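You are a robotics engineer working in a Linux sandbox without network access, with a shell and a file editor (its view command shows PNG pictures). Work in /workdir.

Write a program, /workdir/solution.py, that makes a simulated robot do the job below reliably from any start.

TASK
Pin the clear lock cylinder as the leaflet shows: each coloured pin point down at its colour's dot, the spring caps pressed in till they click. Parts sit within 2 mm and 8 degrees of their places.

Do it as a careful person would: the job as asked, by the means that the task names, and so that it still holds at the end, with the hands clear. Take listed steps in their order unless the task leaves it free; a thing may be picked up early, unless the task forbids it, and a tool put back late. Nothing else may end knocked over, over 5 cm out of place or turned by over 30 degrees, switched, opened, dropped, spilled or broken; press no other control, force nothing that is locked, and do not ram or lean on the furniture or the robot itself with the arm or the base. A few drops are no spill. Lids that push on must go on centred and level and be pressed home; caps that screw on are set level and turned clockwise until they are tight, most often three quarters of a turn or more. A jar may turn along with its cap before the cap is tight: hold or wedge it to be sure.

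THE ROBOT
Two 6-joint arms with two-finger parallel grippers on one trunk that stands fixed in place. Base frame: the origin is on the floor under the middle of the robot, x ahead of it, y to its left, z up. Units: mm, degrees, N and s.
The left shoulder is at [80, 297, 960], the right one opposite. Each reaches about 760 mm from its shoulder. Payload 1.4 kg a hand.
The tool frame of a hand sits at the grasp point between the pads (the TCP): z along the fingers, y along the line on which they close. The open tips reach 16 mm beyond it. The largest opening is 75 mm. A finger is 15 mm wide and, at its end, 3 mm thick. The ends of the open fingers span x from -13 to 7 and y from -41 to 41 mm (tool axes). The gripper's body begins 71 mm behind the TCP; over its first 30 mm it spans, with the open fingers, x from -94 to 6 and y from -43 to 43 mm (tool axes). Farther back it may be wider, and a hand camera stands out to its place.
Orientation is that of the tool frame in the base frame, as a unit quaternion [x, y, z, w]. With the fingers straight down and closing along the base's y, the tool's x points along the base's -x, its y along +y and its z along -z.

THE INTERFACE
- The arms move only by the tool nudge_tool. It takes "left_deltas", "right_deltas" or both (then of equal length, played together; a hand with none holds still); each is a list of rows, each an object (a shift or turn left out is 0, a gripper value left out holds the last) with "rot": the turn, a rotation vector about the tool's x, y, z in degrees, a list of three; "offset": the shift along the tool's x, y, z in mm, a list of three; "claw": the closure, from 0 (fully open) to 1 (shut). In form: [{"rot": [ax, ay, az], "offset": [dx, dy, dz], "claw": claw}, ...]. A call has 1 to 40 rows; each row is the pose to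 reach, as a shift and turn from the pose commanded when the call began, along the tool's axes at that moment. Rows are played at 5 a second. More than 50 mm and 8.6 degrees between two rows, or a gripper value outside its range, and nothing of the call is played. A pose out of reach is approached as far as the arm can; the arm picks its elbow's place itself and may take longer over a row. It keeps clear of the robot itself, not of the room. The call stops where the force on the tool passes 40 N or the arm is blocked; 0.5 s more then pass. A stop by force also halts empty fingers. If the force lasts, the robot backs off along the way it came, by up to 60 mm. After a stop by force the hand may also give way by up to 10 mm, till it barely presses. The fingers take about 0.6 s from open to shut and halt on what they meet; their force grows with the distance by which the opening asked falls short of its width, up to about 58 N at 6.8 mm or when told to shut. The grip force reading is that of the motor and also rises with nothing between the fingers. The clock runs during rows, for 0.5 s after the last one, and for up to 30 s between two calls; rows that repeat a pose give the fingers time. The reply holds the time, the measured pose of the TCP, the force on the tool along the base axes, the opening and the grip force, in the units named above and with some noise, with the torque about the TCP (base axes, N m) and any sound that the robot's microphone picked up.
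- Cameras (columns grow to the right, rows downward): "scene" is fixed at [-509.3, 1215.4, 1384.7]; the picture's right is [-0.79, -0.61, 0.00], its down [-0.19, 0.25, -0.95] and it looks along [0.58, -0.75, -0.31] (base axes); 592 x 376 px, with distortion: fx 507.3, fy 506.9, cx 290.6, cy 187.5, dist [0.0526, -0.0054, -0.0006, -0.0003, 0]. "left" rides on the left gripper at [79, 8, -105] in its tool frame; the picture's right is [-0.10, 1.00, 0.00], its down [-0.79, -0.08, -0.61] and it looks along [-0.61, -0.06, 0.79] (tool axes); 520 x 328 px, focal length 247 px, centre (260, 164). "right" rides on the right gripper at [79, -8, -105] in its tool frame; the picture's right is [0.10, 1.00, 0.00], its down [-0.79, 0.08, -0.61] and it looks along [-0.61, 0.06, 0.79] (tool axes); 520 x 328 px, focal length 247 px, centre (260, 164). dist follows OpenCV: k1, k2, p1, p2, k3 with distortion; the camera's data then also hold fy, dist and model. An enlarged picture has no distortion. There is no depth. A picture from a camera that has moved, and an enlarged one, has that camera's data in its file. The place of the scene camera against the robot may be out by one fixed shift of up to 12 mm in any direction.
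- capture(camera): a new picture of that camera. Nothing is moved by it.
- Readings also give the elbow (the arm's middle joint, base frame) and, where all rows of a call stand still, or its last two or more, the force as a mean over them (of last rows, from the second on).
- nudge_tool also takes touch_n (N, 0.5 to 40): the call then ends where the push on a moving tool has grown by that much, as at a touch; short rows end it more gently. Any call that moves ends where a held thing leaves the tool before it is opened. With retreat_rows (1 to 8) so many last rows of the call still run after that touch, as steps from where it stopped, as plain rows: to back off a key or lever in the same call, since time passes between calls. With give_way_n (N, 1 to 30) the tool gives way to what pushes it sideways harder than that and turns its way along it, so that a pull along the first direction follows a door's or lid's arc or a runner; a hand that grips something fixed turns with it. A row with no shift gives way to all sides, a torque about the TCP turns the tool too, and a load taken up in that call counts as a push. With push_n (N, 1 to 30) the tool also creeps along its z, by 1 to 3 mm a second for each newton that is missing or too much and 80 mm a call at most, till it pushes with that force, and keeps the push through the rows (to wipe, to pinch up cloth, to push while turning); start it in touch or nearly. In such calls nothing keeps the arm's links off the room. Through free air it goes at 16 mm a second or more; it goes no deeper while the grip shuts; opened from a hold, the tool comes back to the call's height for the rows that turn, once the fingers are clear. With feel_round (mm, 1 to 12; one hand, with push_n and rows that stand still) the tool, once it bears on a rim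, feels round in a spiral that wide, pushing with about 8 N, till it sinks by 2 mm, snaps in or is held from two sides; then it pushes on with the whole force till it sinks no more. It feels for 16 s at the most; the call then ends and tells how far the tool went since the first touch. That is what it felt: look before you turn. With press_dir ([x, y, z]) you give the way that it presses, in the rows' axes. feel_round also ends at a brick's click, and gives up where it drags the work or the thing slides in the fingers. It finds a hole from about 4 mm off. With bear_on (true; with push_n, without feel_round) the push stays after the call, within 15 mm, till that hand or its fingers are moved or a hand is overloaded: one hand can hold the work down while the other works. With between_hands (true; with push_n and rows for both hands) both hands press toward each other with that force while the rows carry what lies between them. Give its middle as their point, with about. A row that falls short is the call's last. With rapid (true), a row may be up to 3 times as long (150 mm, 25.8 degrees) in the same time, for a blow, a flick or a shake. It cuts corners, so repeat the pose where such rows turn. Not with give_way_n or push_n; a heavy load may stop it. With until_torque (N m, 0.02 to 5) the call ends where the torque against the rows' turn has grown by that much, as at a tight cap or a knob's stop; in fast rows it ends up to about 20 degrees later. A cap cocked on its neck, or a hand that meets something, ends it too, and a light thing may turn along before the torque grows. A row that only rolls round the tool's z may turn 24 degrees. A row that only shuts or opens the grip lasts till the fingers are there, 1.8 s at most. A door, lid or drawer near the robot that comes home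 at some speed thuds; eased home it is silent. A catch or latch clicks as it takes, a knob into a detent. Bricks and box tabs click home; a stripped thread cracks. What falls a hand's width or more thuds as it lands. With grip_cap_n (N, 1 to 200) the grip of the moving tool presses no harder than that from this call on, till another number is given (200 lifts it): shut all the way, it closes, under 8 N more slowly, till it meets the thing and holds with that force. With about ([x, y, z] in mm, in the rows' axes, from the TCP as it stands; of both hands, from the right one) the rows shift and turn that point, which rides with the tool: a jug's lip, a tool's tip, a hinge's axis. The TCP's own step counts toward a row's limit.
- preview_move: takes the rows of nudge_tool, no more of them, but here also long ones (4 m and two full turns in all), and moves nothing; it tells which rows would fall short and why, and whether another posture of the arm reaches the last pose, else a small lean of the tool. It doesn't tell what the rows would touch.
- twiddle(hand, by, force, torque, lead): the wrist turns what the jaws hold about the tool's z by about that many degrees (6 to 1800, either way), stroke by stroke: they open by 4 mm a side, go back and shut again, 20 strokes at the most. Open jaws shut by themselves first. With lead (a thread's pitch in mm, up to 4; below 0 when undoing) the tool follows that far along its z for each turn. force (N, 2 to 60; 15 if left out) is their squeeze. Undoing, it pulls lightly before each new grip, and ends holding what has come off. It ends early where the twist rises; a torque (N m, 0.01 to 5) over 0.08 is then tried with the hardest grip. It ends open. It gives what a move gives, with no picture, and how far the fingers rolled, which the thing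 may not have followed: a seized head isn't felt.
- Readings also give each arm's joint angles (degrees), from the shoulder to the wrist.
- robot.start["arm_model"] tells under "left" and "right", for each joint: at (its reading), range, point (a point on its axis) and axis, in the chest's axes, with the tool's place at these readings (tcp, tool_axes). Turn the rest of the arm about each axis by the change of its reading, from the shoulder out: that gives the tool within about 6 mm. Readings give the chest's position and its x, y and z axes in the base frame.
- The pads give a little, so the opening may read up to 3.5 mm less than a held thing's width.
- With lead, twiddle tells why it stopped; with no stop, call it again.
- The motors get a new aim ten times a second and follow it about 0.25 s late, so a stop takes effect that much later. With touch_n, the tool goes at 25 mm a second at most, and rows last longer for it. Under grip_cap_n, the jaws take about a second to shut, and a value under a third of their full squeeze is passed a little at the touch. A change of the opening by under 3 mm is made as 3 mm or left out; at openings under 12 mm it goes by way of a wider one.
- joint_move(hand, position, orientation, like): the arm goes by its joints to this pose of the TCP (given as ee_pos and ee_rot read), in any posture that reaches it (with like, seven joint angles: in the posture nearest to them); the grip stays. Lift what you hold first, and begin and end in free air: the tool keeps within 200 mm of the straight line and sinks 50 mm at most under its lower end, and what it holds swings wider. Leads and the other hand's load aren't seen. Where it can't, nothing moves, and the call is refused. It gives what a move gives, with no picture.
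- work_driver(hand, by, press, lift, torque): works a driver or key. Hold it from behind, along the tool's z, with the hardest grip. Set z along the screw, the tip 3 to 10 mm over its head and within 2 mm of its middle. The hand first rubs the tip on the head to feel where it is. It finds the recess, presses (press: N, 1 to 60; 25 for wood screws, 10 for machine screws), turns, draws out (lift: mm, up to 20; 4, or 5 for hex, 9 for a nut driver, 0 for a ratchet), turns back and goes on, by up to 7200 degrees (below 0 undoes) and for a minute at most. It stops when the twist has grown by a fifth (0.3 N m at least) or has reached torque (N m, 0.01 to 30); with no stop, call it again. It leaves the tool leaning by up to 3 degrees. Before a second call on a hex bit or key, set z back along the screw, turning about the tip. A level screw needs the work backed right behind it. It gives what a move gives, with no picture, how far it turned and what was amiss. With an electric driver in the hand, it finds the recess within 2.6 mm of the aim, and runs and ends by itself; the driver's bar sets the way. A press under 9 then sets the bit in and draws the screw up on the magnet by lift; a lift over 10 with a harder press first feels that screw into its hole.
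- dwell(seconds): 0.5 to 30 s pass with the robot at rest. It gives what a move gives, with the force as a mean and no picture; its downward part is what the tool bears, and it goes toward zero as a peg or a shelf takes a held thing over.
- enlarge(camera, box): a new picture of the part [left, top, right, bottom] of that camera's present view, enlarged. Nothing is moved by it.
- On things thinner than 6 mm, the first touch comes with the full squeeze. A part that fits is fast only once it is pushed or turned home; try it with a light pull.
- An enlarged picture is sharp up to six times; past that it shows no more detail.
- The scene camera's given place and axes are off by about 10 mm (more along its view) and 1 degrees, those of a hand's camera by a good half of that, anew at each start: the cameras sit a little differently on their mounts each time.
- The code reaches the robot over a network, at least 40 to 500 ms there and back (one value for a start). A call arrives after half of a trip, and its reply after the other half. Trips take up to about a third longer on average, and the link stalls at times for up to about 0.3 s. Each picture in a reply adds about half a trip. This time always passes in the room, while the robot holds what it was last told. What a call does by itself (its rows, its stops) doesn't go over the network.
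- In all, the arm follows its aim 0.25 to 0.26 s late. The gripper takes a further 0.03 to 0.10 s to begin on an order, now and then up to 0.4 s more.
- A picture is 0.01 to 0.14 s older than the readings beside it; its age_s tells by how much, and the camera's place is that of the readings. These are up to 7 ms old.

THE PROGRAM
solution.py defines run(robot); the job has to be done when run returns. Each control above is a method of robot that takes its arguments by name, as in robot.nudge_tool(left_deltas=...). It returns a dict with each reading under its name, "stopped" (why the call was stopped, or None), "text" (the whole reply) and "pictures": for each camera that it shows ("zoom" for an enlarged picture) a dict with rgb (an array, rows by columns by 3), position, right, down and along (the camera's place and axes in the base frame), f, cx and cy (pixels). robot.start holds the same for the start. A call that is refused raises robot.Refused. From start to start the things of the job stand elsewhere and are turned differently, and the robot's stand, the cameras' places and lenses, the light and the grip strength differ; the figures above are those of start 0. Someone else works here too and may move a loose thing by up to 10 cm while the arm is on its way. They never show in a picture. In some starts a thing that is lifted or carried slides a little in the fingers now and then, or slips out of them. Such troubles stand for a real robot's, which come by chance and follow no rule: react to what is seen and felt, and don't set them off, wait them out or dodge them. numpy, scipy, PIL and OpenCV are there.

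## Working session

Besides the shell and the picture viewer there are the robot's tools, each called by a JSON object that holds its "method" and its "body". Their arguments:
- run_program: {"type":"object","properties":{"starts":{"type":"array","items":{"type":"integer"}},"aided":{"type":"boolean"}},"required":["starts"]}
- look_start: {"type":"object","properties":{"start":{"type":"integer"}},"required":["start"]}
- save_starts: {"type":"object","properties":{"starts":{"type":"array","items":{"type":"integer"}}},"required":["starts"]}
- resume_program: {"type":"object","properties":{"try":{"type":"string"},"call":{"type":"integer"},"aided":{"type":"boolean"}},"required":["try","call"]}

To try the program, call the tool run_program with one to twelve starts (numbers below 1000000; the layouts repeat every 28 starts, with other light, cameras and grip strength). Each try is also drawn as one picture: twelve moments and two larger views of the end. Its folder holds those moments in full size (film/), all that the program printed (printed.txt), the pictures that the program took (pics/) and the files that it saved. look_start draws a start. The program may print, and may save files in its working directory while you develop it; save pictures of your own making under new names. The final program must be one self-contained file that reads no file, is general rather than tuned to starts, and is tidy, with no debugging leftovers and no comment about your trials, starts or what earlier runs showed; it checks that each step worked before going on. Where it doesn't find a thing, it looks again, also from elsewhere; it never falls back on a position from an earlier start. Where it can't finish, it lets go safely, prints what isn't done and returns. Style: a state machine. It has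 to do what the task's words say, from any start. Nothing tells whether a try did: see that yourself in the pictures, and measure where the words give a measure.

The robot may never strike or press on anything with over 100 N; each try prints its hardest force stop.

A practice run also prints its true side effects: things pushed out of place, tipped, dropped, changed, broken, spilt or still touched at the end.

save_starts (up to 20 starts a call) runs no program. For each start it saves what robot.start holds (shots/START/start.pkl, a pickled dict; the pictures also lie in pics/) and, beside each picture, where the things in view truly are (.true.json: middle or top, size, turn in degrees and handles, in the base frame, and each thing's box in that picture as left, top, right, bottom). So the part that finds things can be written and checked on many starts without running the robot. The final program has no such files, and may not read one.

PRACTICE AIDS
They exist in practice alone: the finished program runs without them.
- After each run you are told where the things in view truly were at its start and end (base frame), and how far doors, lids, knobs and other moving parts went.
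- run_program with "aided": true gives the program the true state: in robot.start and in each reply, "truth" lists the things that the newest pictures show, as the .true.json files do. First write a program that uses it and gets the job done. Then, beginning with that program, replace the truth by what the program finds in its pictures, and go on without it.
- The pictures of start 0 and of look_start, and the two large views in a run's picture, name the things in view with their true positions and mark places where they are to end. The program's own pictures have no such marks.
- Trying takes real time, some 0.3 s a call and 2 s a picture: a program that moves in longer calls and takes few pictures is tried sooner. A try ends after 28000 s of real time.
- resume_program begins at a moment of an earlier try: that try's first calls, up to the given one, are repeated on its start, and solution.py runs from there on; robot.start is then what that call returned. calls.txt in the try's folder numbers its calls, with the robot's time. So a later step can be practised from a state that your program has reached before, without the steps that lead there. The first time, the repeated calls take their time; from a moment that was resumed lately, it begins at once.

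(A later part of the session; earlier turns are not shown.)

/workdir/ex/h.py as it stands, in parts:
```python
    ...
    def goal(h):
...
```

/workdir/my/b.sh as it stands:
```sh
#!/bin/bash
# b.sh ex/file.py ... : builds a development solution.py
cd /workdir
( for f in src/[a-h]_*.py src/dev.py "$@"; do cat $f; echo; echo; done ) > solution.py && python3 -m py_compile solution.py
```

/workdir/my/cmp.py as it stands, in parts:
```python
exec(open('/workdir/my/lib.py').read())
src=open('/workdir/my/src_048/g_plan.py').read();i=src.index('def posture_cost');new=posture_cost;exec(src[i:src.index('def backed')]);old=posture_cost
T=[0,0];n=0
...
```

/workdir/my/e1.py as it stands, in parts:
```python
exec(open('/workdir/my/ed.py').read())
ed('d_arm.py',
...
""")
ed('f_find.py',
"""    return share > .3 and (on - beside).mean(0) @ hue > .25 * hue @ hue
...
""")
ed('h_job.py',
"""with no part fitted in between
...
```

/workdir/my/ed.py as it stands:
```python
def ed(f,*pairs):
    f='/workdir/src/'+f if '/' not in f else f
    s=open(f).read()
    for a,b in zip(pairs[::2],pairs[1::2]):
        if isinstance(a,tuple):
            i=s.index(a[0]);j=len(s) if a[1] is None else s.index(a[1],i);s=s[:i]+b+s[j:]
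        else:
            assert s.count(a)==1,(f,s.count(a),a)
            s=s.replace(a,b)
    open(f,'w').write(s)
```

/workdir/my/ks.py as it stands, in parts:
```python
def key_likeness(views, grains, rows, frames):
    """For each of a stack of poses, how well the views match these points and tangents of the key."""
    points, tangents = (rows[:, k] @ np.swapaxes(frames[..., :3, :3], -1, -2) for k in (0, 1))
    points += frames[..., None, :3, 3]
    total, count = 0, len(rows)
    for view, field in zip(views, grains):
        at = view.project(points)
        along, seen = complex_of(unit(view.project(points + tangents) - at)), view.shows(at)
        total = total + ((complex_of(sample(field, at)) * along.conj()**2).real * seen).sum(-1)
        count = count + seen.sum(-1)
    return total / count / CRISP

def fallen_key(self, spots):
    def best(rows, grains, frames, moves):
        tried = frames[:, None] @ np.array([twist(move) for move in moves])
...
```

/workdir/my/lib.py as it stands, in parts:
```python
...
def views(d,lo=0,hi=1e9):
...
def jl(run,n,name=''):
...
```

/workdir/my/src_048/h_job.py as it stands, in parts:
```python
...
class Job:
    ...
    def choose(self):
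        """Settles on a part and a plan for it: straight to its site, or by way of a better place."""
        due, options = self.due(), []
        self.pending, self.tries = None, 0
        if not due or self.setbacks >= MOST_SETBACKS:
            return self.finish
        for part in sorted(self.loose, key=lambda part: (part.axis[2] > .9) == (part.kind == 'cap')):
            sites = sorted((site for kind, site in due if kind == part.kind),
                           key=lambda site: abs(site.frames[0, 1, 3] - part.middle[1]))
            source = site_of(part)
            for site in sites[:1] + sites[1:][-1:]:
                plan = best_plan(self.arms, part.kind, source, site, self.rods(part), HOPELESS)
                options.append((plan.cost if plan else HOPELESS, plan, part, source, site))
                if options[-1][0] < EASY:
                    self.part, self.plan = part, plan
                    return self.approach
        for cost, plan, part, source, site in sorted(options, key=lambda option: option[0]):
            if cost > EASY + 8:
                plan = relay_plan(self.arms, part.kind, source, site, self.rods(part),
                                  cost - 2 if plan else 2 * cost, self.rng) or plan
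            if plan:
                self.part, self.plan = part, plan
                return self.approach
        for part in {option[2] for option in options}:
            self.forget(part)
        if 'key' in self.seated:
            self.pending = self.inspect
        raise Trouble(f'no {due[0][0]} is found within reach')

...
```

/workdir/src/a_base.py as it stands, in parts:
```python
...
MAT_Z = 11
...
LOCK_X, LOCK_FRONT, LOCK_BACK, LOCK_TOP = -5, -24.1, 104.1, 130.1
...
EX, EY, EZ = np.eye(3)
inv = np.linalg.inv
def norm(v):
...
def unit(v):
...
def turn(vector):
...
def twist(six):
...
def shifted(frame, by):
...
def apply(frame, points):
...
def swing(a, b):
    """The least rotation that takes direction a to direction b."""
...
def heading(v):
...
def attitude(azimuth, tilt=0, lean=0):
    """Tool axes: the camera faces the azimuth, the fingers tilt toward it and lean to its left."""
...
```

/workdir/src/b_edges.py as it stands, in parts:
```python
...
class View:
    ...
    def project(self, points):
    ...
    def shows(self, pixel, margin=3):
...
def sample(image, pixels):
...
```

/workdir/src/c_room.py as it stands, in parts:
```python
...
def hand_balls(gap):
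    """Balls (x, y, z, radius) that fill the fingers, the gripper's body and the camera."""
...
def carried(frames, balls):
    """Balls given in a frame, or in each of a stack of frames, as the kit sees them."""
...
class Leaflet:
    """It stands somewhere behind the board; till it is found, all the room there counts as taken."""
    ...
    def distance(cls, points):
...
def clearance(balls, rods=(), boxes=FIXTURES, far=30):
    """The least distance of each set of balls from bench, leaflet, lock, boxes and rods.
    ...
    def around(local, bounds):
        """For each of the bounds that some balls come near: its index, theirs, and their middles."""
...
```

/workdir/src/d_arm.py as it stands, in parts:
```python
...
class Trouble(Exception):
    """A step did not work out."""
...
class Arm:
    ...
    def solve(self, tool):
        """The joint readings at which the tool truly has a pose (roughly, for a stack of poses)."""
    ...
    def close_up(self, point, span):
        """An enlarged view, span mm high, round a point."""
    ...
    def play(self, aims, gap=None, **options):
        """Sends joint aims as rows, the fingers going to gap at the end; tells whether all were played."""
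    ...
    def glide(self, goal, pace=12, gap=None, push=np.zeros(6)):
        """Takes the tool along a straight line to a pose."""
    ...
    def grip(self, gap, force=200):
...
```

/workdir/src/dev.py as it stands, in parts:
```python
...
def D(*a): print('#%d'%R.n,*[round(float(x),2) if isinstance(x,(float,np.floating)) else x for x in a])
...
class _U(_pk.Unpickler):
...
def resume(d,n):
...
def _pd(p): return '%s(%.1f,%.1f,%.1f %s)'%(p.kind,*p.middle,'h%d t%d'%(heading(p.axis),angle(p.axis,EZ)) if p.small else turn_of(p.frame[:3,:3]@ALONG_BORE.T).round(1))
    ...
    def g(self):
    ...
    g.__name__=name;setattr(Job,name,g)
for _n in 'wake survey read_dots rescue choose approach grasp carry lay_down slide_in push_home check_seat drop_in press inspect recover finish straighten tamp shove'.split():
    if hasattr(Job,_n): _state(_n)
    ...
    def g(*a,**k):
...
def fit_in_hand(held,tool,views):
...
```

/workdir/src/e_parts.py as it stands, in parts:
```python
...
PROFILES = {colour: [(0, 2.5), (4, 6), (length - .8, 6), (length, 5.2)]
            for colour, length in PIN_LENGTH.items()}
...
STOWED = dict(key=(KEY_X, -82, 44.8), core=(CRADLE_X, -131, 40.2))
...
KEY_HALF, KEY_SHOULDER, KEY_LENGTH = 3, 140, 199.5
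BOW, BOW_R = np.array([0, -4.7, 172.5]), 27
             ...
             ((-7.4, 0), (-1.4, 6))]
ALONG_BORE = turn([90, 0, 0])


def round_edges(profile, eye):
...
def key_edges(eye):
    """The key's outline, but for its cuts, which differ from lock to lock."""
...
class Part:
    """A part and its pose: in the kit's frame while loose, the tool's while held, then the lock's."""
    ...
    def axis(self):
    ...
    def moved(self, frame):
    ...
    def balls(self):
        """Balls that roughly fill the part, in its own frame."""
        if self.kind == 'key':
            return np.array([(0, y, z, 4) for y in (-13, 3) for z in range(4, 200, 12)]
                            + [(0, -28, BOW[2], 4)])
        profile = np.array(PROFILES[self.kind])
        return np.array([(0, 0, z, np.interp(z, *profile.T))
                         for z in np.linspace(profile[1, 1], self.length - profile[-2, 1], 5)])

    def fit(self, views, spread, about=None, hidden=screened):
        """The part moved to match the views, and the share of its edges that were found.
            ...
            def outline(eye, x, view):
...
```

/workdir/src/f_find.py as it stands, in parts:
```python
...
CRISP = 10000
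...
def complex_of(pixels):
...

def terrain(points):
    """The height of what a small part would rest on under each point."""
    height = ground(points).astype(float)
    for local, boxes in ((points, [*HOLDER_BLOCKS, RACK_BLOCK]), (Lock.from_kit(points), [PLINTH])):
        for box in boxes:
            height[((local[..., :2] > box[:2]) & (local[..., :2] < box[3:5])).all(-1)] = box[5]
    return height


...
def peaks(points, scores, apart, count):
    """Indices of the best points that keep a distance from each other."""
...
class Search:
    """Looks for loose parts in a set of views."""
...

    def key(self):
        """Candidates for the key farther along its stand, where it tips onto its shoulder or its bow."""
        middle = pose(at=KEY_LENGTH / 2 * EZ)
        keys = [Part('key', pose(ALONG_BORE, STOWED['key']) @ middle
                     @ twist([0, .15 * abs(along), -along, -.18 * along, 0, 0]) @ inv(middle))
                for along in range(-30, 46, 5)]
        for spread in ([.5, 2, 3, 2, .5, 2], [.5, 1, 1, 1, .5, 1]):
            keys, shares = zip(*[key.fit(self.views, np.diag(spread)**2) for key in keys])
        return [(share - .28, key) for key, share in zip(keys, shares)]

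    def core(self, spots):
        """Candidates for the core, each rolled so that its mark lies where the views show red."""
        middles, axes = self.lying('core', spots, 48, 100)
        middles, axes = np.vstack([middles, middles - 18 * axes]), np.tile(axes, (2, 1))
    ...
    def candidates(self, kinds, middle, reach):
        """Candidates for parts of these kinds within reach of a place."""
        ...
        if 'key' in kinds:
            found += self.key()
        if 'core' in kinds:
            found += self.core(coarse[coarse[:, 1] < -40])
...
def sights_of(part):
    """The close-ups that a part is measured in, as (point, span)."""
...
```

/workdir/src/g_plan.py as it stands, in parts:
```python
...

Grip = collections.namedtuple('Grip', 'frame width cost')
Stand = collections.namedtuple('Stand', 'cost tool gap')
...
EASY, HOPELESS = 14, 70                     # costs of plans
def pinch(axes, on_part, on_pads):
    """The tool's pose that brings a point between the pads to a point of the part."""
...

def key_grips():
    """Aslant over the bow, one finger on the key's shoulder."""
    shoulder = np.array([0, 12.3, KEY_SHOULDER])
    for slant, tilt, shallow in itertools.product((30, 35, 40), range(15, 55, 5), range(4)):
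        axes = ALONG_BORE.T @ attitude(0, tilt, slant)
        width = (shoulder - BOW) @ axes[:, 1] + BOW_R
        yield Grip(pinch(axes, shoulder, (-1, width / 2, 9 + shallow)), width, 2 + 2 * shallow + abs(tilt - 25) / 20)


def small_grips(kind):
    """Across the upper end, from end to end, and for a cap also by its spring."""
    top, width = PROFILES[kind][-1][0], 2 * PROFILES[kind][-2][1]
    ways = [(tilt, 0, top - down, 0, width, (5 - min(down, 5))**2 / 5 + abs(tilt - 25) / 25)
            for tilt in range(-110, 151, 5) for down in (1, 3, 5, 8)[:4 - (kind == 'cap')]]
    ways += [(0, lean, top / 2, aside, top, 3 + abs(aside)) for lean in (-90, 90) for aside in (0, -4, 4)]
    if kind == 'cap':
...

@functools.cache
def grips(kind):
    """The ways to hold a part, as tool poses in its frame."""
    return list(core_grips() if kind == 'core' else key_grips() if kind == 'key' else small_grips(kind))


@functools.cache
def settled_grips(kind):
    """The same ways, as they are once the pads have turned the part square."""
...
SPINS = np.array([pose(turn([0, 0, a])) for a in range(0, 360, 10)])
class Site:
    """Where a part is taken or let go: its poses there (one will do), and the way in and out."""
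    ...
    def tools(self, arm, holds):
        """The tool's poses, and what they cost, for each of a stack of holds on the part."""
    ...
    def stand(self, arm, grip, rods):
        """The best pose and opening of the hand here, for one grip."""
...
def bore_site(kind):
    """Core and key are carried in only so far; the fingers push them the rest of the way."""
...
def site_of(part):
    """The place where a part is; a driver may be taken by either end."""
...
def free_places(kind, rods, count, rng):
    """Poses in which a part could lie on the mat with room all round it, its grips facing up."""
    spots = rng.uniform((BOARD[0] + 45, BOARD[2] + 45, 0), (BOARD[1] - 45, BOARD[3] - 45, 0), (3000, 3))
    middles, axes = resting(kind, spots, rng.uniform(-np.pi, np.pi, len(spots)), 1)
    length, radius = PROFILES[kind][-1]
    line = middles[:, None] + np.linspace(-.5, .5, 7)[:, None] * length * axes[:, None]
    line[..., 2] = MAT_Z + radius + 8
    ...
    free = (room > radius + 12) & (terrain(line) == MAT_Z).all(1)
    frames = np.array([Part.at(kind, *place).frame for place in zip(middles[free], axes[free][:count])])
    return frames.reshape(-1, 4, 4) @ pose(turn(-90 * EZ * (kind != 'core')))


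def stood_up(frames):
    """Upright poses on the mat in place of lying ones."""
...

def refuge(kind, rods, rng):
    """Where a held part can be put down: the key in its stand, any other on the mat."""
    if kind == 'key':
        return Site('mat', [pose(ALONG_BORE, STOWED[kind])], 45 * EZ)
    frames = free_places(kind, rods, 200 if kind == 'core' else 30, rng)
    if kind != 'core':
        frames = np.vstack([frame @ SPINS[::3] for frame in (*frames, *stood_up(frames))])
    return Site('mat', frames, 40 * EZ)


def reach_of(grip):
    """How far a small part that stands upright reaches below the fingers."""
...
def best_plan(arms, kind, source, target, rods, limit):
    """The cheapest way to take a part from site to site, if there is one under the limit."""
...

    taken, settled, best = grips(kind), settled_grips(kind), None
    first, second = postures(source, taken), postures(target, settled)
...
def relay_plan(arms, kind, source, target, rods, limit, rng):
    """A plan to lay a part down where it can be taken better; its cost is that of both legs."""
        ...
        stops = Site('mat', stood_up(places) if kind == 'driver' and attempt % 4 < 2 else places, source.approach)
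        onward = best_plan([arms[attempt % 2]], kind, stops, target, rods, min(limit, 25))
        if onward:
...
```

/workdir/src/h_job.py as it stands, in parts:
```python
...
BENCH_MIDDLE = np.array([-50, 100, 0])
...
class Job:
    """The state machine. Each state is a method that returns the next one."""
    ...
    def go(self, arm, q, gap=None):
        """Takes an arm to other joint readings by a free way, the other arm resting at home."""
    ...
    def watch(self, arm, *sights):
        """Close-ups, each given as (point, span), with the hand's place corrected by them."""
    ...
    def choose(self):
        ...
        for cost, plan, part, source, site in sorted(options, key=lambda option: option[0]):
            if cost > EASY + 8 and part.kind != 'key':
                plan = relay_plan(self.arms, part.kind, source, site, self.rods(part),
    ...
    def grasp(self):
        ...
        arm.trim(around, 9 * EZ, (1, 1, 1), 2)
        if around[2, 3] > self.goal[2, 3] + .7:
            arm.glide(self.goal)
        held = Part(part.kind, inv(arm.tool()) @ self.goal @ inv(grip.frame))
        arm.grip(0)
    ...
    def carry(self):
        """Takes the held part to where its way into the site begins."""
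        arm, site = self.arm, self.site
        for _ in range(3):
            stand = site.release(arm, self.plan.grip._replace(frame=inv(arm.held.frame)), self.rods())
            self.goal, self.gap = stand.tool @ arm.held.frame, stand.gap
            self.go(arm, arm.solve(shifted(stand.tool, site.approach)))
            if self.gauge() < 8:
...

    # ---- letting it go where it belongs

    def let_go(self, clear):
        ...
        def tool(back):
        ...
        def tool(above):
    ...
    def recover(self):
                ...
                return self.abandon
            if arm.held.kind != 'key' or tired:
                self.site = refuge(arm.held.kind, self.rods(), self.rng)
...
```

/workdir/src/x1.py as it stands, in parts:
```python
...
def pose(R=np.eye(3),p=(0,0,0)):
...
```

View /workdir/my/a.png

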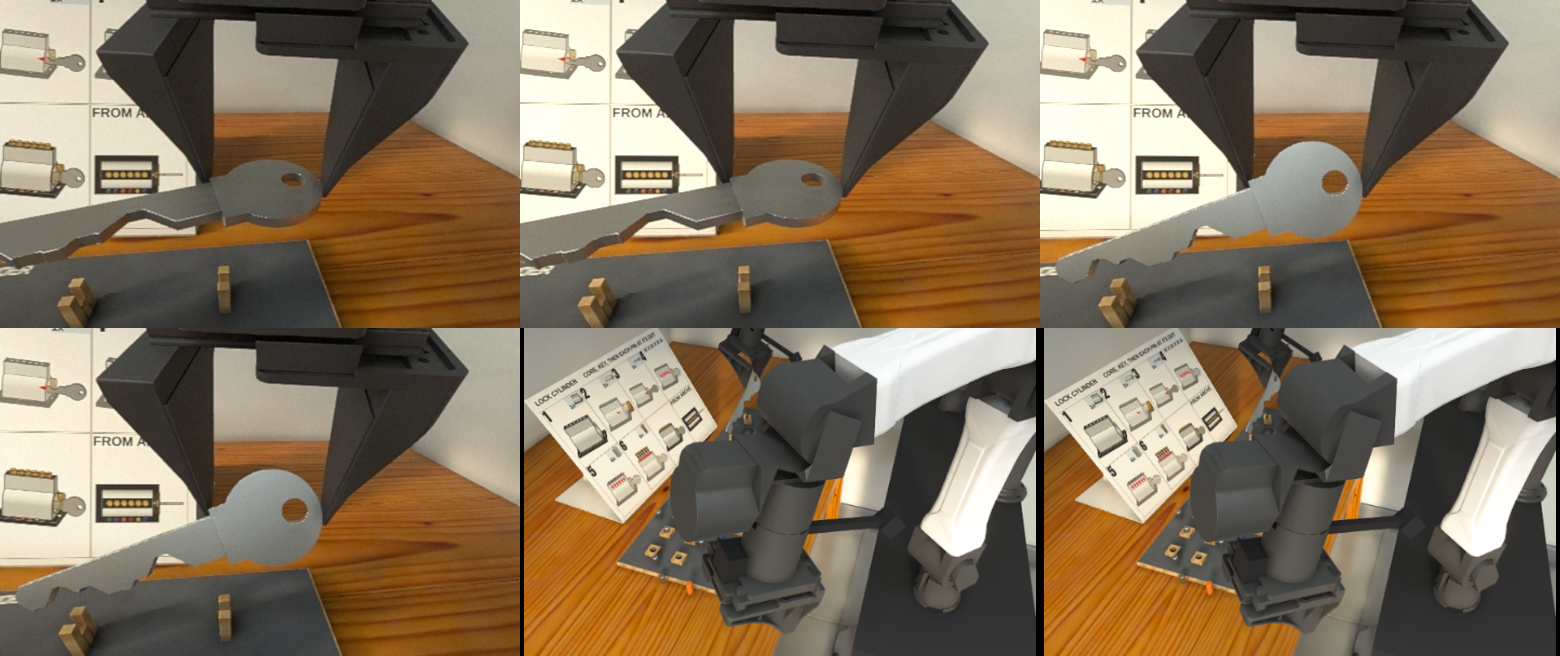

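```bash
cd /workdir; export OMP_NUM_THREADS=1 OPENBLAS_NUM_THREADS=1; python3 - <<'E'
exec(open('my/ed.py').read())
ed('e_parts.py',
'''ALONG_BORE = turn([90, 0, 0])
''','''ALONG_BORE = turn([90, 0, 0])
HANGING_TILT = 30                           # of the hand, while the key swings upright in it
''',
'''            return np.array([(0, y, z, 4) for y in (-13, 3) for z in range(4, 200, 12)]
                            + [(0, -28, BOW[2], 4)])
''','''            return np.array([(0, y, z, KEY_HALF) for y in (-14, 4) for z in range(4, 200, 12)]
                            + [(*BOW + side * (BOW_R - KEY_HALF) * EY, KEY_HALF) for side in (-1, 1)])
''')
open('src/e_parts.py','a').write('''

def hanging(held):
    """A part, given in the tool's frame, as it goes to the bore: a key held askew swings upright."""
    normal, pads = held.frame[:3, 0], pose(at=apply(held.frame, BOW))
    askew = HANGING_TILT - np.degrees(np.arctan2(normal[2], -normal[0]))
    if held.kind != 'key' or abs(askew) < 28 or held.frame[1, 1] < 0 or held.axis[1] > -.4:
        return held
    return held.moved(pads @ pose(turn(askew * EY)) @ inv(pads))
''')
ed('g_plan.py',
('def key_grips():','def small_grips'),'''def key_grips():
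    """Aslant over the bow, one finger on the key's shoulder; a fallen key any way, by the very fingertips."""
    shoulder = np.array([0, 12.3, KEY_SHOULDER])
    for slant, tilt, shallow in itertools.product((30, 35, 40), range(15, 55, 5), range(4)):
        axes = ALONG_BORE.T @ attitude(0, tilt, slant)
        width = (shoulder - BOW) @ axes[:, 1] + BOW_R
        yield Grip(pinch(axes, shoulder, (-1, width / 2, 9 + shallow)), width, 2 + 2 * shallow + abs(tilt - 25) / 20)
    for slant, side, tilt in itertools.product((27.6, 60, 90, 120, 152.4), (-1, 1), range(-180, 180, 8)):
        axes = ALONG_BORE.T @ attitude(0, tilt, side * slant)
        beyond = (norm(shoulder - BOW) - BOW_R) * (abs(slant - 90) > 45)
        middle = BOW - beyond / 2 * np.sign(axes[2, 1]) * axes[:, 1]
        yield Grip(pinch(axes, middle, (3, 0, 14)), 2 * BOW_R + beyond, 12 + 6 * (slant == 60))


''',
('@functools.cache\ndef settled_grips','SPINS ='),'''@functools.cache
def settled_grips(kind, site):
    """The same ways, as they are by the time the part gets to a site of this name."""
    settled = hanging if site == 'bore' else squared
    return [grip._replace(frame=inv(settled(Part(kind, inv(grip.frame))).frame)) for grip in grips(kind)]


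''',
'settled_grips(kind), None','settled_grips(kind, target.name), None',
'''    length, radius = PROFILES[kind][-1]
''','''    length, radius = (KEY_LENGTH, 20) if kind == 'key' else PROFILES[kind][-1]
''',
'''    frames = np.array([Part.at(kind, *place).frame for place in zip(middles[free], axes[free][:count])])
    return frames.reshape(-1, 4, 4) @ pose(turn(-90 * EZ * (kind != 'core')))
''','''    rolls = dict(core=[0], key=[-90, 90]).get(kind, [-90])
    return np.array([Part.at(kind, *place).frame @ pose(turn(roll * EZ))
                     for place in zip(middles[free], axes[free][:count]) for roll in rolls]).reshape(-1, 4, 4)
''',
('def refuge','def reach_of'),'''def refuge(kind, rods, rng):
    """Where a held part can be put down on the mat: lying, a pin also on end, the key also on edge."""
    frames = free_places(kind, rods, 200 if kind == 'core' else 30, rng)
    if kind == 'key':
        frames = np.vstack([frames, frames[::2] @ pose(turn(90 * EZ)) @ twist([0, 14, 0, -4.9, 0, 0])])
    elif kind != 'core':
        frames = np.vstack([frame @ SPINS[::3] for frame in (*frames, *stood_up(frames))])
    return Site('mat', frames, 40 * EZ)


''',
"min(limit, 25))","min(limit, 25 + 15 * (kind == 'key')))")
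ed('h_job.py',
"if cost > EASY + 8 and part.kind != 'key':","if cost > EASY + 8:",
'''        arm, site = self.arm, self.site
        for _ in range(3):
''','''        arm, site = self.arm, self.site
        for _ in range(3):
            if site.name == 'bore' and hanging(arm.held) is not arm.held:
                return self.swing
''',
'''    # ---- letting it go where it belongs
''','''    def swing(self):
        """Eases the grip on a key that is held askew, till its own weight turns it upright."""
        arm, hung = self.arm, hanging(self.arm.held)
        axes = attitude(0, HANGING_TILT)
        tip = (LOCK_X, LOCK_FRONT - 70, MAT_Z + 30)
        self.go(arm, arm.solve(pinch(axes, tip, hung.tip)))
        self.watch(arm)
        for force in (3, 2, 1, 1):
            arm.grip(0, force)
            arm.play([arm.aim] * 8)
            found = fit_in_hand(hung, arm.tool(), [arm.close_up(*sight) for sight in sights_of(hung.moved(arm.tool()))])
            if found and hanging(found) is found:
                arm.held = found
                break
        arm.grip(0)
        if arm.held is not found:
            raise Trouble('the key does not swing upright')
        return self.carry

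    # ---- letting it go where it belongs
''',
"if arm.held.kind != 'key' or tired:","if arm.held.kind != 'key' or self.site.name == 'mat' or self.setbacks > 4:")
ed('f_find.py',
'''def terrain(points):''','''def key_likeness(views, grains, rows, frames):
    """The same for a stack of the key's poses, by these points and tangents of its outline."""
    points, tangents = (rows[:, k] @ np.swapaxes(frames[..., :3, :3], -1, -2) for k in (0, 1))
    points += frames[..., None, :3, 3]
    total, count = 0, len(rows)
    for view, field in zip(views, grains):
        at = view.project(points)
        along, seen = complex_of(unit(view.project(points + tangents) - at)), view.shows(at)
        total = total + ((complex_of(sample(field, at)) * along.conj()**2).real * seen).sum(-1)
        count = count + seen.sum(-1)
    return total / count / CRISP


def terrain(points):''',
('    def key(self):','    def core(self'),'''    def shifted_key(self):
        """Candidates for the key farther along its stand, where it tips onto its shoulder or its bow."""
        middle = pose(at=KEY_LENGTH / 2 * EZ)
        keys = [Part('key', pose(ALONG_BORE, STOWED['key']) @ middle
                     @ twist([0, .15 * abs(along), -along, -.18 * along, 0, 0]) @ inv(middle))
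                for along in range(-30, 46, 5)]
        for spread in ([.5, 2, 3, 2, .5, 2], [.5, 1, 1, 1, .5, 1]):
            keys, shares = zip(*[key.fit(self.views, np.diag(spread)**2) for key in keys])
        return [(share - .28, key) for key, share in zip(keys, shares)]

    def fallen_key(self, spots):
        """Candidates for the key in any pose: first its round bow is sought, then the way of its blade."""
        def best(rows, grains, frames, moves):
            tried = frames[:, None] @ np.array(moves)
            scores = np.concatenate([key_likeness(self.views, grains, rows, some)
                                     for some in np.array_split(tried, 1 + tried[..., 0, 0].size // 3000)])
            return tried[np.arange(len(tried)), scores.argmax(1)], scores.max(1)

        def climbed(rows, frames, spread):
            for width in .7**np.arange(7):
                moves = [pose(), *map(twist, self.rng.normal(size=(150, 6)) * spread * width)]
                frames, scores = best(rows, self.coarse if width > .4 else self.fine, frames, moves)
            return frames, scores

        rows = (key_edges(1000 * EX)[:, :2] - (BOW, 0 * BOW)) * (0, 1, 1)
        bow = np.unique(rows[np.isclose(norm(rows[:, 0]), BOW_R)], axis=0)[::2]
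        leans = [(0, 0, 14), (0, 0, 30), *itertools.product(range(0, 360, 60), (35, 70), [35])]
        frames, scores = best(bow, [cv2.GaussianBlur(field, (0, 0), 3) for field in self.fine],
                              np.array([pose(at=spot * (1, 1, 0)) for spot in spots]),
                              [pose(turn(yaw * EZ) @ turn((lean - 90) * EY), z * EZ) for yaw, lean, z in leans])
        frames, _ = climbed(bow, frames[peaks(frames[:, :3, 3], scores, 8, 20)], (5, 2, 2, 20, 12, 12))
        frames, _ = best(rows, self.coarse, frames, [pose(turn(spin * EX) @ turn(flip * EZ))
                                                     for spin in range(0, 360, 2) for flip in (0, 180)])
        frames, scores = climbed(rows, frames, (3, 1, 1, 1.5, 4, 8))
        found = []
        for k in np.argsort(-scores)[:6]:
            key = Part('key', frames[k] @ pose(at=-BOW))
            key, share = key.fit(self.views, np.diag([2, 1, 1, 1, 2, 3])**2)
            if abs(clearance(carried(key.frame, key.balls()))) < 5:
                found.append((scores[k] / 2 + .3 * share, key))
        return found

''',
'''            found += self.key()
''','''            found += self.shifted_key()
            if max(score for score, part in found if part.kind == 'key') < .4:
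                found += self.fallen_key(coarse)
''')
E
sed -i "s/for _n in 'wake survey/for _n in 'swing wake survey/" src/dev.py
cat > my/kf3.py <<'E'
exec(open('/workdir/my/lib.py').read())
j=jl('051_start2025',448,'choose')
for lo,hi,reach in ((315,331,136),(315,348,272),(350,427,680),(450,507,680)):
    V=[v for v in views('/workdir/runs/051_start2025',lo,hi) if v.size[0]>1000]
    S=Search(V);t=time.time();mid=np.array([82,-180,0]) if reach<600 else BENCH_MIDDLE
    res=[r for r in S.candidates({'key':1},mid,reach) if r[1].kind=='key']
    print(len(V),time.time()-t)
    for s,p in sorted(res,key=lambda e:-e[0])[:4]: print('  %.2f'%s,p.middle,p.axis,p.frame[:3,0])
E
python3 my/kf3.py
```

```text
3 4.8477067947387695
  0.49 [ 109.55 -175.22   13.94] [ 0.26 -0.97  0.  ] [-0.01 -0.    1.  ]
  0.49 [ 109.55 -175.22   13.94] [ 0.26 -0.97  0.  ] [-0.01 -0.    1.  ]
  0.34 [136.96 -75.65  21.67] [-0.07 -0.99  0.08] [-0.86  0.02 -0.5 ]
  -0.12 [  82.25 -207.77   47.07] [ 0.01 -1.   -0.08] [1.   0.01 0.03]
6 9.854970216751099
  0.54 [ 109.43 -175.21   14.12] [ 0.26 -0.97  0.  ] [-0.01  0.    1.  ]
  0.53 [ 109.42 -175.22   14.13] [ 0.26 -0.97  0.  ] [-0.01  0.    1.  ]
  0.26 [129.61 -29.83  25.67] [-0.07  0.99  0.15] [-0.9   0.   -0.43]
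  -0.14 [  81.9  -205.54   48.41] [ 0.   -1.   -0.01] [1.   0.   0.05]
15 28.608938694000244
  0.46 [ 109.52 -175.22   13.71] [ 0.26 -0.97  0.  ] [-0.01 -0.    1.  ]
  -0.06 [  80.79 -203.12   51.39] [-0.   -1.   -0.05] [ 1.   -0.   -0.03]
  -0.06 [  80.97 -203.29   51.3 ] [-0.   -1.   -0.05] [ 1.   -0.   -0.02]
  -0.08 [  81.25 -207.51   50.5 ] [-0.01 -1.   -0.04] [ 1.   -0.01 -0.03]
11 20.887736320495605
  0.49 [ 109.46 -175.15   13.84] [ 0.26 -0.97  0.  ] [-0.01 -0.    1.  ]
  0.20 [-110.48   77.87   23.9 ] [-0.06 -1.    0.07] [-0.96  0.04 -0.26]
  0.19 [-105.99   88.42   22.6 ] [ 0.02 -1.    0.09] [-0.94 -0.05 -0.34]
  0.16 [-138.49   67.58   95.78] [ 0.35 -0.38 -0.86] [0.93 0.02 0.37]
```

```bash
cd /workdir; export OMP_NUM_THREADS=1 OPENBLAS_NUM_THREADS=1; cat > my/kf5.py <<'E'
exec(open('/workdir/my/lib.py').read())
j=jl('051_start2025',448,'choose')
for a in j.arms: a.shunned=[]
def desc(g):
    h=inv(g.frame);n=h[:3,0];return 'slant %.0f tilt %.0f c%.0f'%(np.degrees(np.arctan2(h[1,1],-h[1,2])),np.degrees(np.arctan2(n[2],-n[0])),g.cost)
def tryit(part,show=True):
    rods=j.rods();site=bore_site('key');src=site_of(part);t=time.time()
    plan=best_plan(j.arms,'key',src,site,rods,HOPELESS);cost=plan.cost if plan else HOPELESS
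    s='direct %s'%('%.0f pick %.0f %s %s'%(plan.cost,plan.pick.cost,plan.arm.name,desc(plan.grip)) if plan else None)
    if cost>EASY+8:
        r=relay_plan(j.arms,'key',src,site,rods,cost-2 if plan else 2*cost,j.rng)
        s+=' | relay %s'%('%.0f pick %.0f %s %s to %s'%(r.cost,r.pick.cost,r.arm.name,desc(r.grip),(Part('key',r.site.frames[0]).middle.round(),round(heading(r.site.frames[0][:3,2])))) if r else None)
    print(part.middle.round(),round(heading(part.axis)),part.frame[2,0].round(1),s,'%.1fs'%(time.time()-t))
def flat(x,y,h,roll): return Part('key',Part.at('key',np.array([x,y,14.]),turn(h*EZ)@EX).frame@pose(turn(roll*EZ)))
if __name__=='__main__':
  f=np.array([[-0.0108, -0.9657, 0.2595, 83.6857], [-0.0018, -0.2595, -0.9658, -78.8869], [0.9999, -0.0109, 0.0011, 13.7932], [0.0, 0.0, 0.0, 1.0]])
  print(len(free_places('key',j.rods(),1000,j.rng)),[len(free_places('key',j.rods(),1000,j.rng)) for _ in range(5)])
  tryit(Part('key',f));tryit(Part('key',pose(ALONG_BORE,STOWED['key'])))
  for roll in (-90,90):
    for p in ((0,-190,-90),(0,-190,-70),(0,-190,-110),(50,-180,-100),(45,-180,-80),(115,-180,-90),(0,-180,0),(0,-180,180),(0,-190,90)):
        tryit(flat(*p,roll))
E
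python3 my/kf5.py
```

```text
46 [56, 44, 56, 62, 46]
[ 110. -175.   14.] -75 1.0 direct 44 pick 31 right slant 28 tilt -68 c12 | relay None 14.7s
[  82. -182.   45.] -90 0.0 direct 7 pick 1 right slant 30 tilt 25 c2 0.1s
[   0. -190.   14.] -90 -1.0 direct 18 pick 4 right slant 28 tilt 92 c12 0.0s
[   0. -190.   14.] -70 -1.0 direct 17 pick 4 right slant 28 tilt 92 c12 0.0s
[   0. -190.   14.] -110 -1.0 direct 18 pick 4 right slant 28 tilt 92 c12 0.0s
[  50. -180.   14.] -100 -1.0 direct 19 pick 6 right slant 28 tilt 92 c12 0.0s
[  45. -180.   14.] -80 -1.0 direct 26 pick 4 right slant 60 tilt 92 c18 | relay None 16.1s
[ 115. -180.   14.] -90 -1.0 direct 23 pick 9 right slant 28 tilt 108 c12 | relay None 16.2s
[   0. -180.   14.] 0 -1.0 direct 20 pick 6 right slant 28 tilt 100 c12 0.0s
[   0. -180.   14.] 180 -1.0 direct None | relay 33 pick 6 right slant 152 tilt 92 c12 to (array([ -47., -182.,   19.]), 7) 2.0s
[   0. -190.   14.] 90 -1.0 direct 32 pick 11 right slant 60 tilt 108 c18 | relay None 16.0s
[   0. -190.   14.] -90 1.0 direct 18 pick 5 right slant 28 tilt -92 c12 0.0s
[   0. -190.   14.] -70 1.0 direct 19 pick 5 right slant 28 tilt -92 c12 0.0s
[   0. -190.   14.] -110 1.0 direct 18 pick 5 right slant 28 tilt -92 c12 0.0s
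[  50. -180.   14.] -100 1.0 direct 18 pick 5 right slant 28 tilt -84 c12 0.0s
[  45. -180.   14.] -80 1.0 direct 18 pick 5 right slant 28 tilt -84 c12 0.0s
[ 115. -180.   14.] -90 1.0 direct 34 pick 12 right slant 60 tilt -68 c18 | relay None 15.7s
[   0. -180.   14.] 0 1.0 direct 20 pick 7 right slant 28 tilt -92 c12 0.0s
[   0. -180.   14.] 180 1.0 direct 19 pick 6 right slant 28 tilt -92 c12 0.0s
[   0. -190.   14.] 90 1.0 direct None | relay 33 pick 5 right slant 152 tilt -92 c12 to (array([  38., -239.,   19.]), 161) 2.0s
```

```bash
cd /workdir; export OMP_NUM_THREADS=1 OPENBLAS_NUM_THREADS=1; python3 - <<'E'
exec(open('my/ed.py').read())
ed('g_plan.py',"12 + 6 * (slant == 60))","3 + 10 * (-30 < tilt < 70) + 6 * (slant == 60))",
"rng.uniform(-np.pi, np.pi, len(spots)), 1)","rng.uniform(-np.pi, np.pi, len(spots)), 0)",
"min(limit, 25 + 15 * (kind == 'key')))","min(limit, 25))")
E
python3 my/kf5.py
```

```text
44 [56, 44, 56, 62, 46]
[ 110. -175.   14.] -75 1.0 direct 35 pick 31 right slant 28 tilt -68 c3 | relay None 13.8s
[  82. -182.   45.] -90 0.0 direct 7 pick 1 right slant 30 tilt 25 c2 0.1s
[   0. -190.   14.] -90 -1.0 direct 9 pick 4 right slant 28 tilt 92 c3 0.0s
[   0. -190.   14.] -70 -1.0 direct 8 pick 4 right slant 28 tilt 92 c3 0.0s
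[   0. -190.   14.] -110 -1.0 direct 9 pick 4 right slant 28 tilt 92 c3 0.0s
[  50. -180.   14.] -100 -1.0 direct 10 pick 6 right slant 28 tilt 92 c3 0.0s
[  45. -180.   14.] -80 -1.0 direct 17 pick 4 right slant 60 tilt 92 c9 0.0s
[ 115. -180.   14.] -90 -1.0 direct 14 pick 9 right slant 28 tilt 108 c3 0.0s
[   0. -180.   14.] 0 -1.0 direct 11 pick 6 right slant 28 tilt 100 c3 0.0s
[   0. -180.   14.] 180 -1.0 direct None | relay 21 pick 5 right slant -28 tilt 92 c3 to (array([  -1., -186.,   14.]), -65) 0.9s
[   0. -190.   14.] 90 -1.0 direct 23 pick 11 right slant 60 tilt 108 c9 | relay 21 pick 4 right slant 152 tilt 92 c3 to (array([ -16., -233.,   14.]), -28) 4.6s
[   0. -190.   14.] -90 1.0 direct 9 pick 5 right slant 28 tilt -92 c3 0.0s
[   0. -190.   14.] -70 1.0 direct 10 pick 5 right slant 28 tilt -92 c3 0.0s
[   0. -190.   14.] -110 1.0 direct 9 pick 5 right slant 28 tilt -92 c3 0.0s
[  50. -180.   14.] -100 1.0 direct 9 pick 5 right slant 28 tilt -84 c3 0.0s
[  45. -180.   14.] -80 1.0 direct 9 pick 5 right slant 28 tilt -84 c3 0.0s
[ 115. -180.   14.] -90 1.0 direct 25 pick 12 right slant 60 tilt -68 c9 | relay None 13.7s
[   0. -180.   14.] 0 1.0 direct 11 pick 7 right slant 28 tilt -92 c3 0.0s
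[   0. -180.   14.] 180 1.0 direct 10 pick 6 right slant 28 tilt -92 c3 0.0s
[   0. -190.   14.] 90 1.0 direct None | relay 24 pick 6 right slant -90 tilt -84 c3 to (array([  19., -202.,   14.]), -53) 2.2s
```

```bash
cd /workdir; export OMP_NUM_THREADS=1 OPENBLAS_NUM_THREADS=1; cat > my/kf6.py <<'E'
__name__='x'
exec(open('/workdir/my/kf5.py').read())
f=np.array([[-0.0108, -0.9657, 0.2595, 83.6857], [-0.0018, -0.2595, -0.9658, -78.8869], [0.9999, -0.0109, 0.0011, 13.7932], [0.0, 0.0, 0.0, 1.0]])
p=Part('key',f);src=site_of(p);arm=j.arms[1];rods=j.rods();print(Leaflet.frame)
for g in grips('key'):
    t,c=src.tools(arm,g.frame[None])
    if np.isfinite(c).any():
        st=src.stand(arm,g,rods);b=carried(t[0,0],hand_balls(min(g.width+10,75)))
        print(desc(g),'post %.1f stand %.1f'%(c[0,0],st.cost),'clear %.1f'%clearance(b,rods),'leaf %.1f'%(Leaflet.distance(b[:,:3])-b[:,3]).min(),'low %.1f'%(b[:,2]-b[:,3]-11).min())
E
python3 my/kf6.py
```

```text
None
slant -28 tilt -68 c3 post 0.3 stand 12.5 clear 0.2 leaf 5.9 low 0.2
slant -28 tilt -60 c3 post 0.2 stand 20.9 clear 0.1 leaf 10.1 low 0.1
slant -28 tilt -52 c3 post 0.3 stand 26.1 clear -0.1 leaf 10.6 low -0.1
slant -28 tilt -44 c3 post 0.4 stand 29.1 clear -0.3 leaf 11.3 low -0.3
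slant -28 tilt -36 c3 post 0.5 stand inf clear -10.7 leaf 12.0 low -10.7
slant 28 tilt -68 c3 post 0.9 stand 30.5 clear -1.4 leaf -1.4 low 0.1
slant 28 tilt -60 c3 post 0.7 stand inf clear -2.0 leaf -0.9 low -0.1
slant 28 tilt -52 c3 post 1.0 stand 32.1 clear -0.9 leaf -0.4 low -0.2
slant 28 tilt -44 c3 post 1.3 stand 35.3 clear -1.5 leaf 0.2 low -0.4
slant 28 tilt -36 c3 post 1.7 stand 37.8 clear -1.7 leaf 0.8 low -10.6
slant -60 tilt -68 c9 post 5.7 stand inf clear -2.1 leaf -2.1 low 0.1
slant -60 tilt -60 c9 post 1.4 stand 35.1 clear -1.6 leaf -1.6 low -0.1
slant -60 tilt -52 c9 post 1.9 stand 33.6 clear -1.1 leaf -1.1 low -0.3
slant -60 tilt -44 c9 post 2.5 stand 37.0 clear -0.6 leaf -0.6 low -0.4
slant -60 tilt -36 c9 post 3.2 stand inf clear -10.1 leaf -0.0 low -10.1
slant 60 tilt -52 c9 post 5.1 stand inf clear -7.8 leaf -7.8 low -0.3
slant 60 tilt -44 c9 post 4.2 stand inf clear -7.9 leaf -7.9 low -0.4
slant 60 tilt -36 c9 post 4.9 stand inf clear -8.0 leaf -8.0 low -9.9
slant -120 tilt -132 c3 post 4.6 stand inf clear -8.2 leaf -8.2 low -7.1
slant -120 tilt -124 c3 post 4.1 stand inf clear -7.9 leaf -7.9 low -2.2
slant -120 tilt -116 c3 post 4.2 stand inf clear -7.6 leaf -7.6 low -1.6
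slant -120 tilt -108 c3 post 5.8 stand inf clear -7.7 leaf -7.7 low -0.9
```

```bash
cd /workdir; export OMP_NUM_THREADS=1 OPENBLAS_NUM_THREADS=1; python3 - <<'E'
exec(open('my/ed.py').read())
ed('g_plan.py',"""        yield Grip(pinch(axes, middle, (3, 0, 14)), 2 * BOW_R + beyond, 3 + 10 * (-30 < tilt < 70) + 6 * (slant == 60))
""","""        cost = 10 * (-30 < tilt < 70) + 6 * (slant == 60)
        yield Grip(pinch(axes, middle, (1.5, 0, 11)), 2 * BOW_R + beyond, cost + 2)
        yield Grip(pinch(axes, middle, (3.6, 0, 15)), 2 * BOW_R + beyond, cost + 6, 2)
""",
"Grip = collections.namedtuple('Grip', 'frame width cost')","Grip = collections.namedtuple('Grip', 'frame width cost deeper', defaults=[0])")
ed('h_job.py',"""        if around[2, 3] > self.goal[2, 3] + .7:
            arm.glide(self.goal)
""","""        if around[2, 3] > self.goal[2, 3] + .7 or grip.deeper:
            arm.glide(shifted(self.goal, -grip.deeper * EZ))
""")
E
python3 my/kf5.py
```

```text
44 [56, 44, 56, 62, 46]
[ 110. -175.   14.] -75 1.0 direct 22 pick 14 right slant 28 tilt -52 c6 | relay 18 pick 2 right slant -28 tilt -68 c6 to (array([   5., -186.,   14.]), -113) 3.0s
[  82. -182.   45.] -90 0.0 direct 7 pick 1 right slant 30 tilt 25 c2 0.1s
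[   0. -190.   14.] -90 -1.0 direct 8 pick 0 right slant 28 tilt 92 c6 0.0s
[   0. -190.   14.] -70 -1.0 direct 8 pick 0 right slant 28 tilt 92 c6 0.0s
[   0. -190.   14.] -110 -1.0 direct 8 pick 1 right slant 28 tilt 92 c6 0.0s
[  50. -180.   14.] -100 -1.0 direct 10 pick 2 right slant 28 tilt 116 c6 0.0s
[  45. -180.   14.] -80 -1.0 direct 13 pick 6 right slant 28 tilt 140 c6 0.0s
[ 115. -180.   14.] -90 -1.0 direct 9 pick 2 right slant 28 tilt 108 c6 0.0s
[   0. -180.   14.] 0 -1.0 direct 9 pick 1 right slant 28 tilt 100 c6 0.0s
[   0. -180.   14.] 180 -1.0 direct None | relay 16 pick 2 right slant -28 tilt 92 c6 to (array([ -10., -168.,   14.]), -60) 1.0s
[   0. -190.   14.] 90 -1.0 direct 19 pick 4 right slant 60 tilt 108 c12 0.1s
[   0. -190.   14.] -90 1.0 direct 8 pick 0 right slant 28 tilt -84 c6 0.0s
[   0. -190.   14.] -70 1.0 direct 8 pick 1 right slant 28 tilt -84 c6 0.0s
[   0. -190.   14.] -110 1.0 direct 8 pick 0 right slant 28 tilt -84 c6 0.0s
[  50. -180.   14.] -100 1.0 direct 8 pick 0 right slant 28 tilt -84 c6 0.0s
[  45. -180.   14.] -80 1.0 direct 8 pick 1 right slant 28 tilt -84 c6 0.0s
[ 115. -180.   14.] -90 1.0 direct 19 pick 3 right slant 60 tilt -60 c12 0.0s
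[   0. -180.   14.] 0 1.0 direct 10 pick 3 right slant 28 tilt -84 c6 0.0s
[   0. -180.   14.] 180 1.0 direct 9 pick 2 right slant 28 tilt -84 c6 0.1s
[   0. -190.   14.] 90 1.0 direct None | relay 18 pick 2 right slant 120 tilt -84 c6 to (array([  14., -174.,   14.]), -106) 2.6s
```

```bash
cd /workdir; cat > ex/key2.py <<'E'
_ch=Job.choose
def choose(self): return self.finish if 'key' in self.seated or self.setbacks>6 else _ch(self)
choose.__name__='choose';Job.choose=choose
_k=Search.fallen_key
def _key(self,spots):
    r=_k(self,spots);D('KEYS',' '.join('%.2f %s'%(s,_pd(p)) for s,p in sorted(r,key=lambda e:-e[0])[:4]));return r
Search.fallen_key=_key
@dev
def run(robot):
    j,s=resume('051_start2025',302);j.setbacks=0;j.run(s)
E
my/b.sh ex/key2.py
```

```text
(no output)
```

{"method": "resume_program", "body": {"try": "051_start2025", "call": 302, "aided": false}}

```text
start 2025: the program ran to its end; ended at 835 s after 133 calls; force stops 0; side effects: none; picture: runs/056_start2025/film.png
truly, at the start (base frame, mm): cylinder core middle [395.0, -204.0, 780.0], turned -90.0 degrees; giant key middle [582.0, -181.0, 780.0], turned -90.0 degrees; green key pin middle [411.0, 199.0, 763.0], turned 64.0 degrees; driver pin middle [533.0, 346.0, 750.0], turned 56.0 degrees; purple key pin middle [476.0, 163.0, 768.0], turned 41.0 degrees; driver pin middle [498.0, 250.0, 761.0], turned -150.0 degrees; orange key pin middle [472.0, 352.0, 754.0], turned -44.0 degrees; driver pin middle [506.0, 193.0, 761.0], turned 167.0 degrees; red key pin middle [380.0, 387.0, 750.0], turned 137.0 degrees; driver pin middle [563.0, 318.0, 761.0], turned 37.0 degrees; yellow key pin middle [341.0, 260.0, 762.0], turned -176.0 degrees; driver pin middle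 [583.0, 240.0, 761.0], turned -90.0 degrees; blue key pin middle [468.0, 222.0, 766.0], turned 74.0 degrees; driver pin middle [623.0, 204.0, 761.0], turned 177.0 degrees; spring cap middle [330.0, 122.0, 754.0], turned -178.0 degrees; spring cap middle [343.0, 93.0, 757.0], turned 139.0 degrees
truly, at the end (base frame, mm): cylinder core middle [495.0, 31.0, 798.0], turned -90.0 degrees; giant key middle [495.0, -1.0, 793.0], turned -91.0 degrees; driver pin middle [533.0, 346.0, 750.0], turned 56.0 degrees; driver pin middle [498.0, 250.0, 761.0], turned -150.0 degrees; orange key pin middle [472.0, 352.0, 754.0], turned -44.0 degrees; red key pin middle [380.0, 387.0, 750.0], turned 137.0 degrees; driver pin middle [563.0, 318.0, 761.0], turned 37.0 degrees; driver pin middle [583.0, 240.0, 761.0], turned -90.0 degrees; driver pin middle [623.0, 204.0, 761.0], turned 177.0 degrees
```

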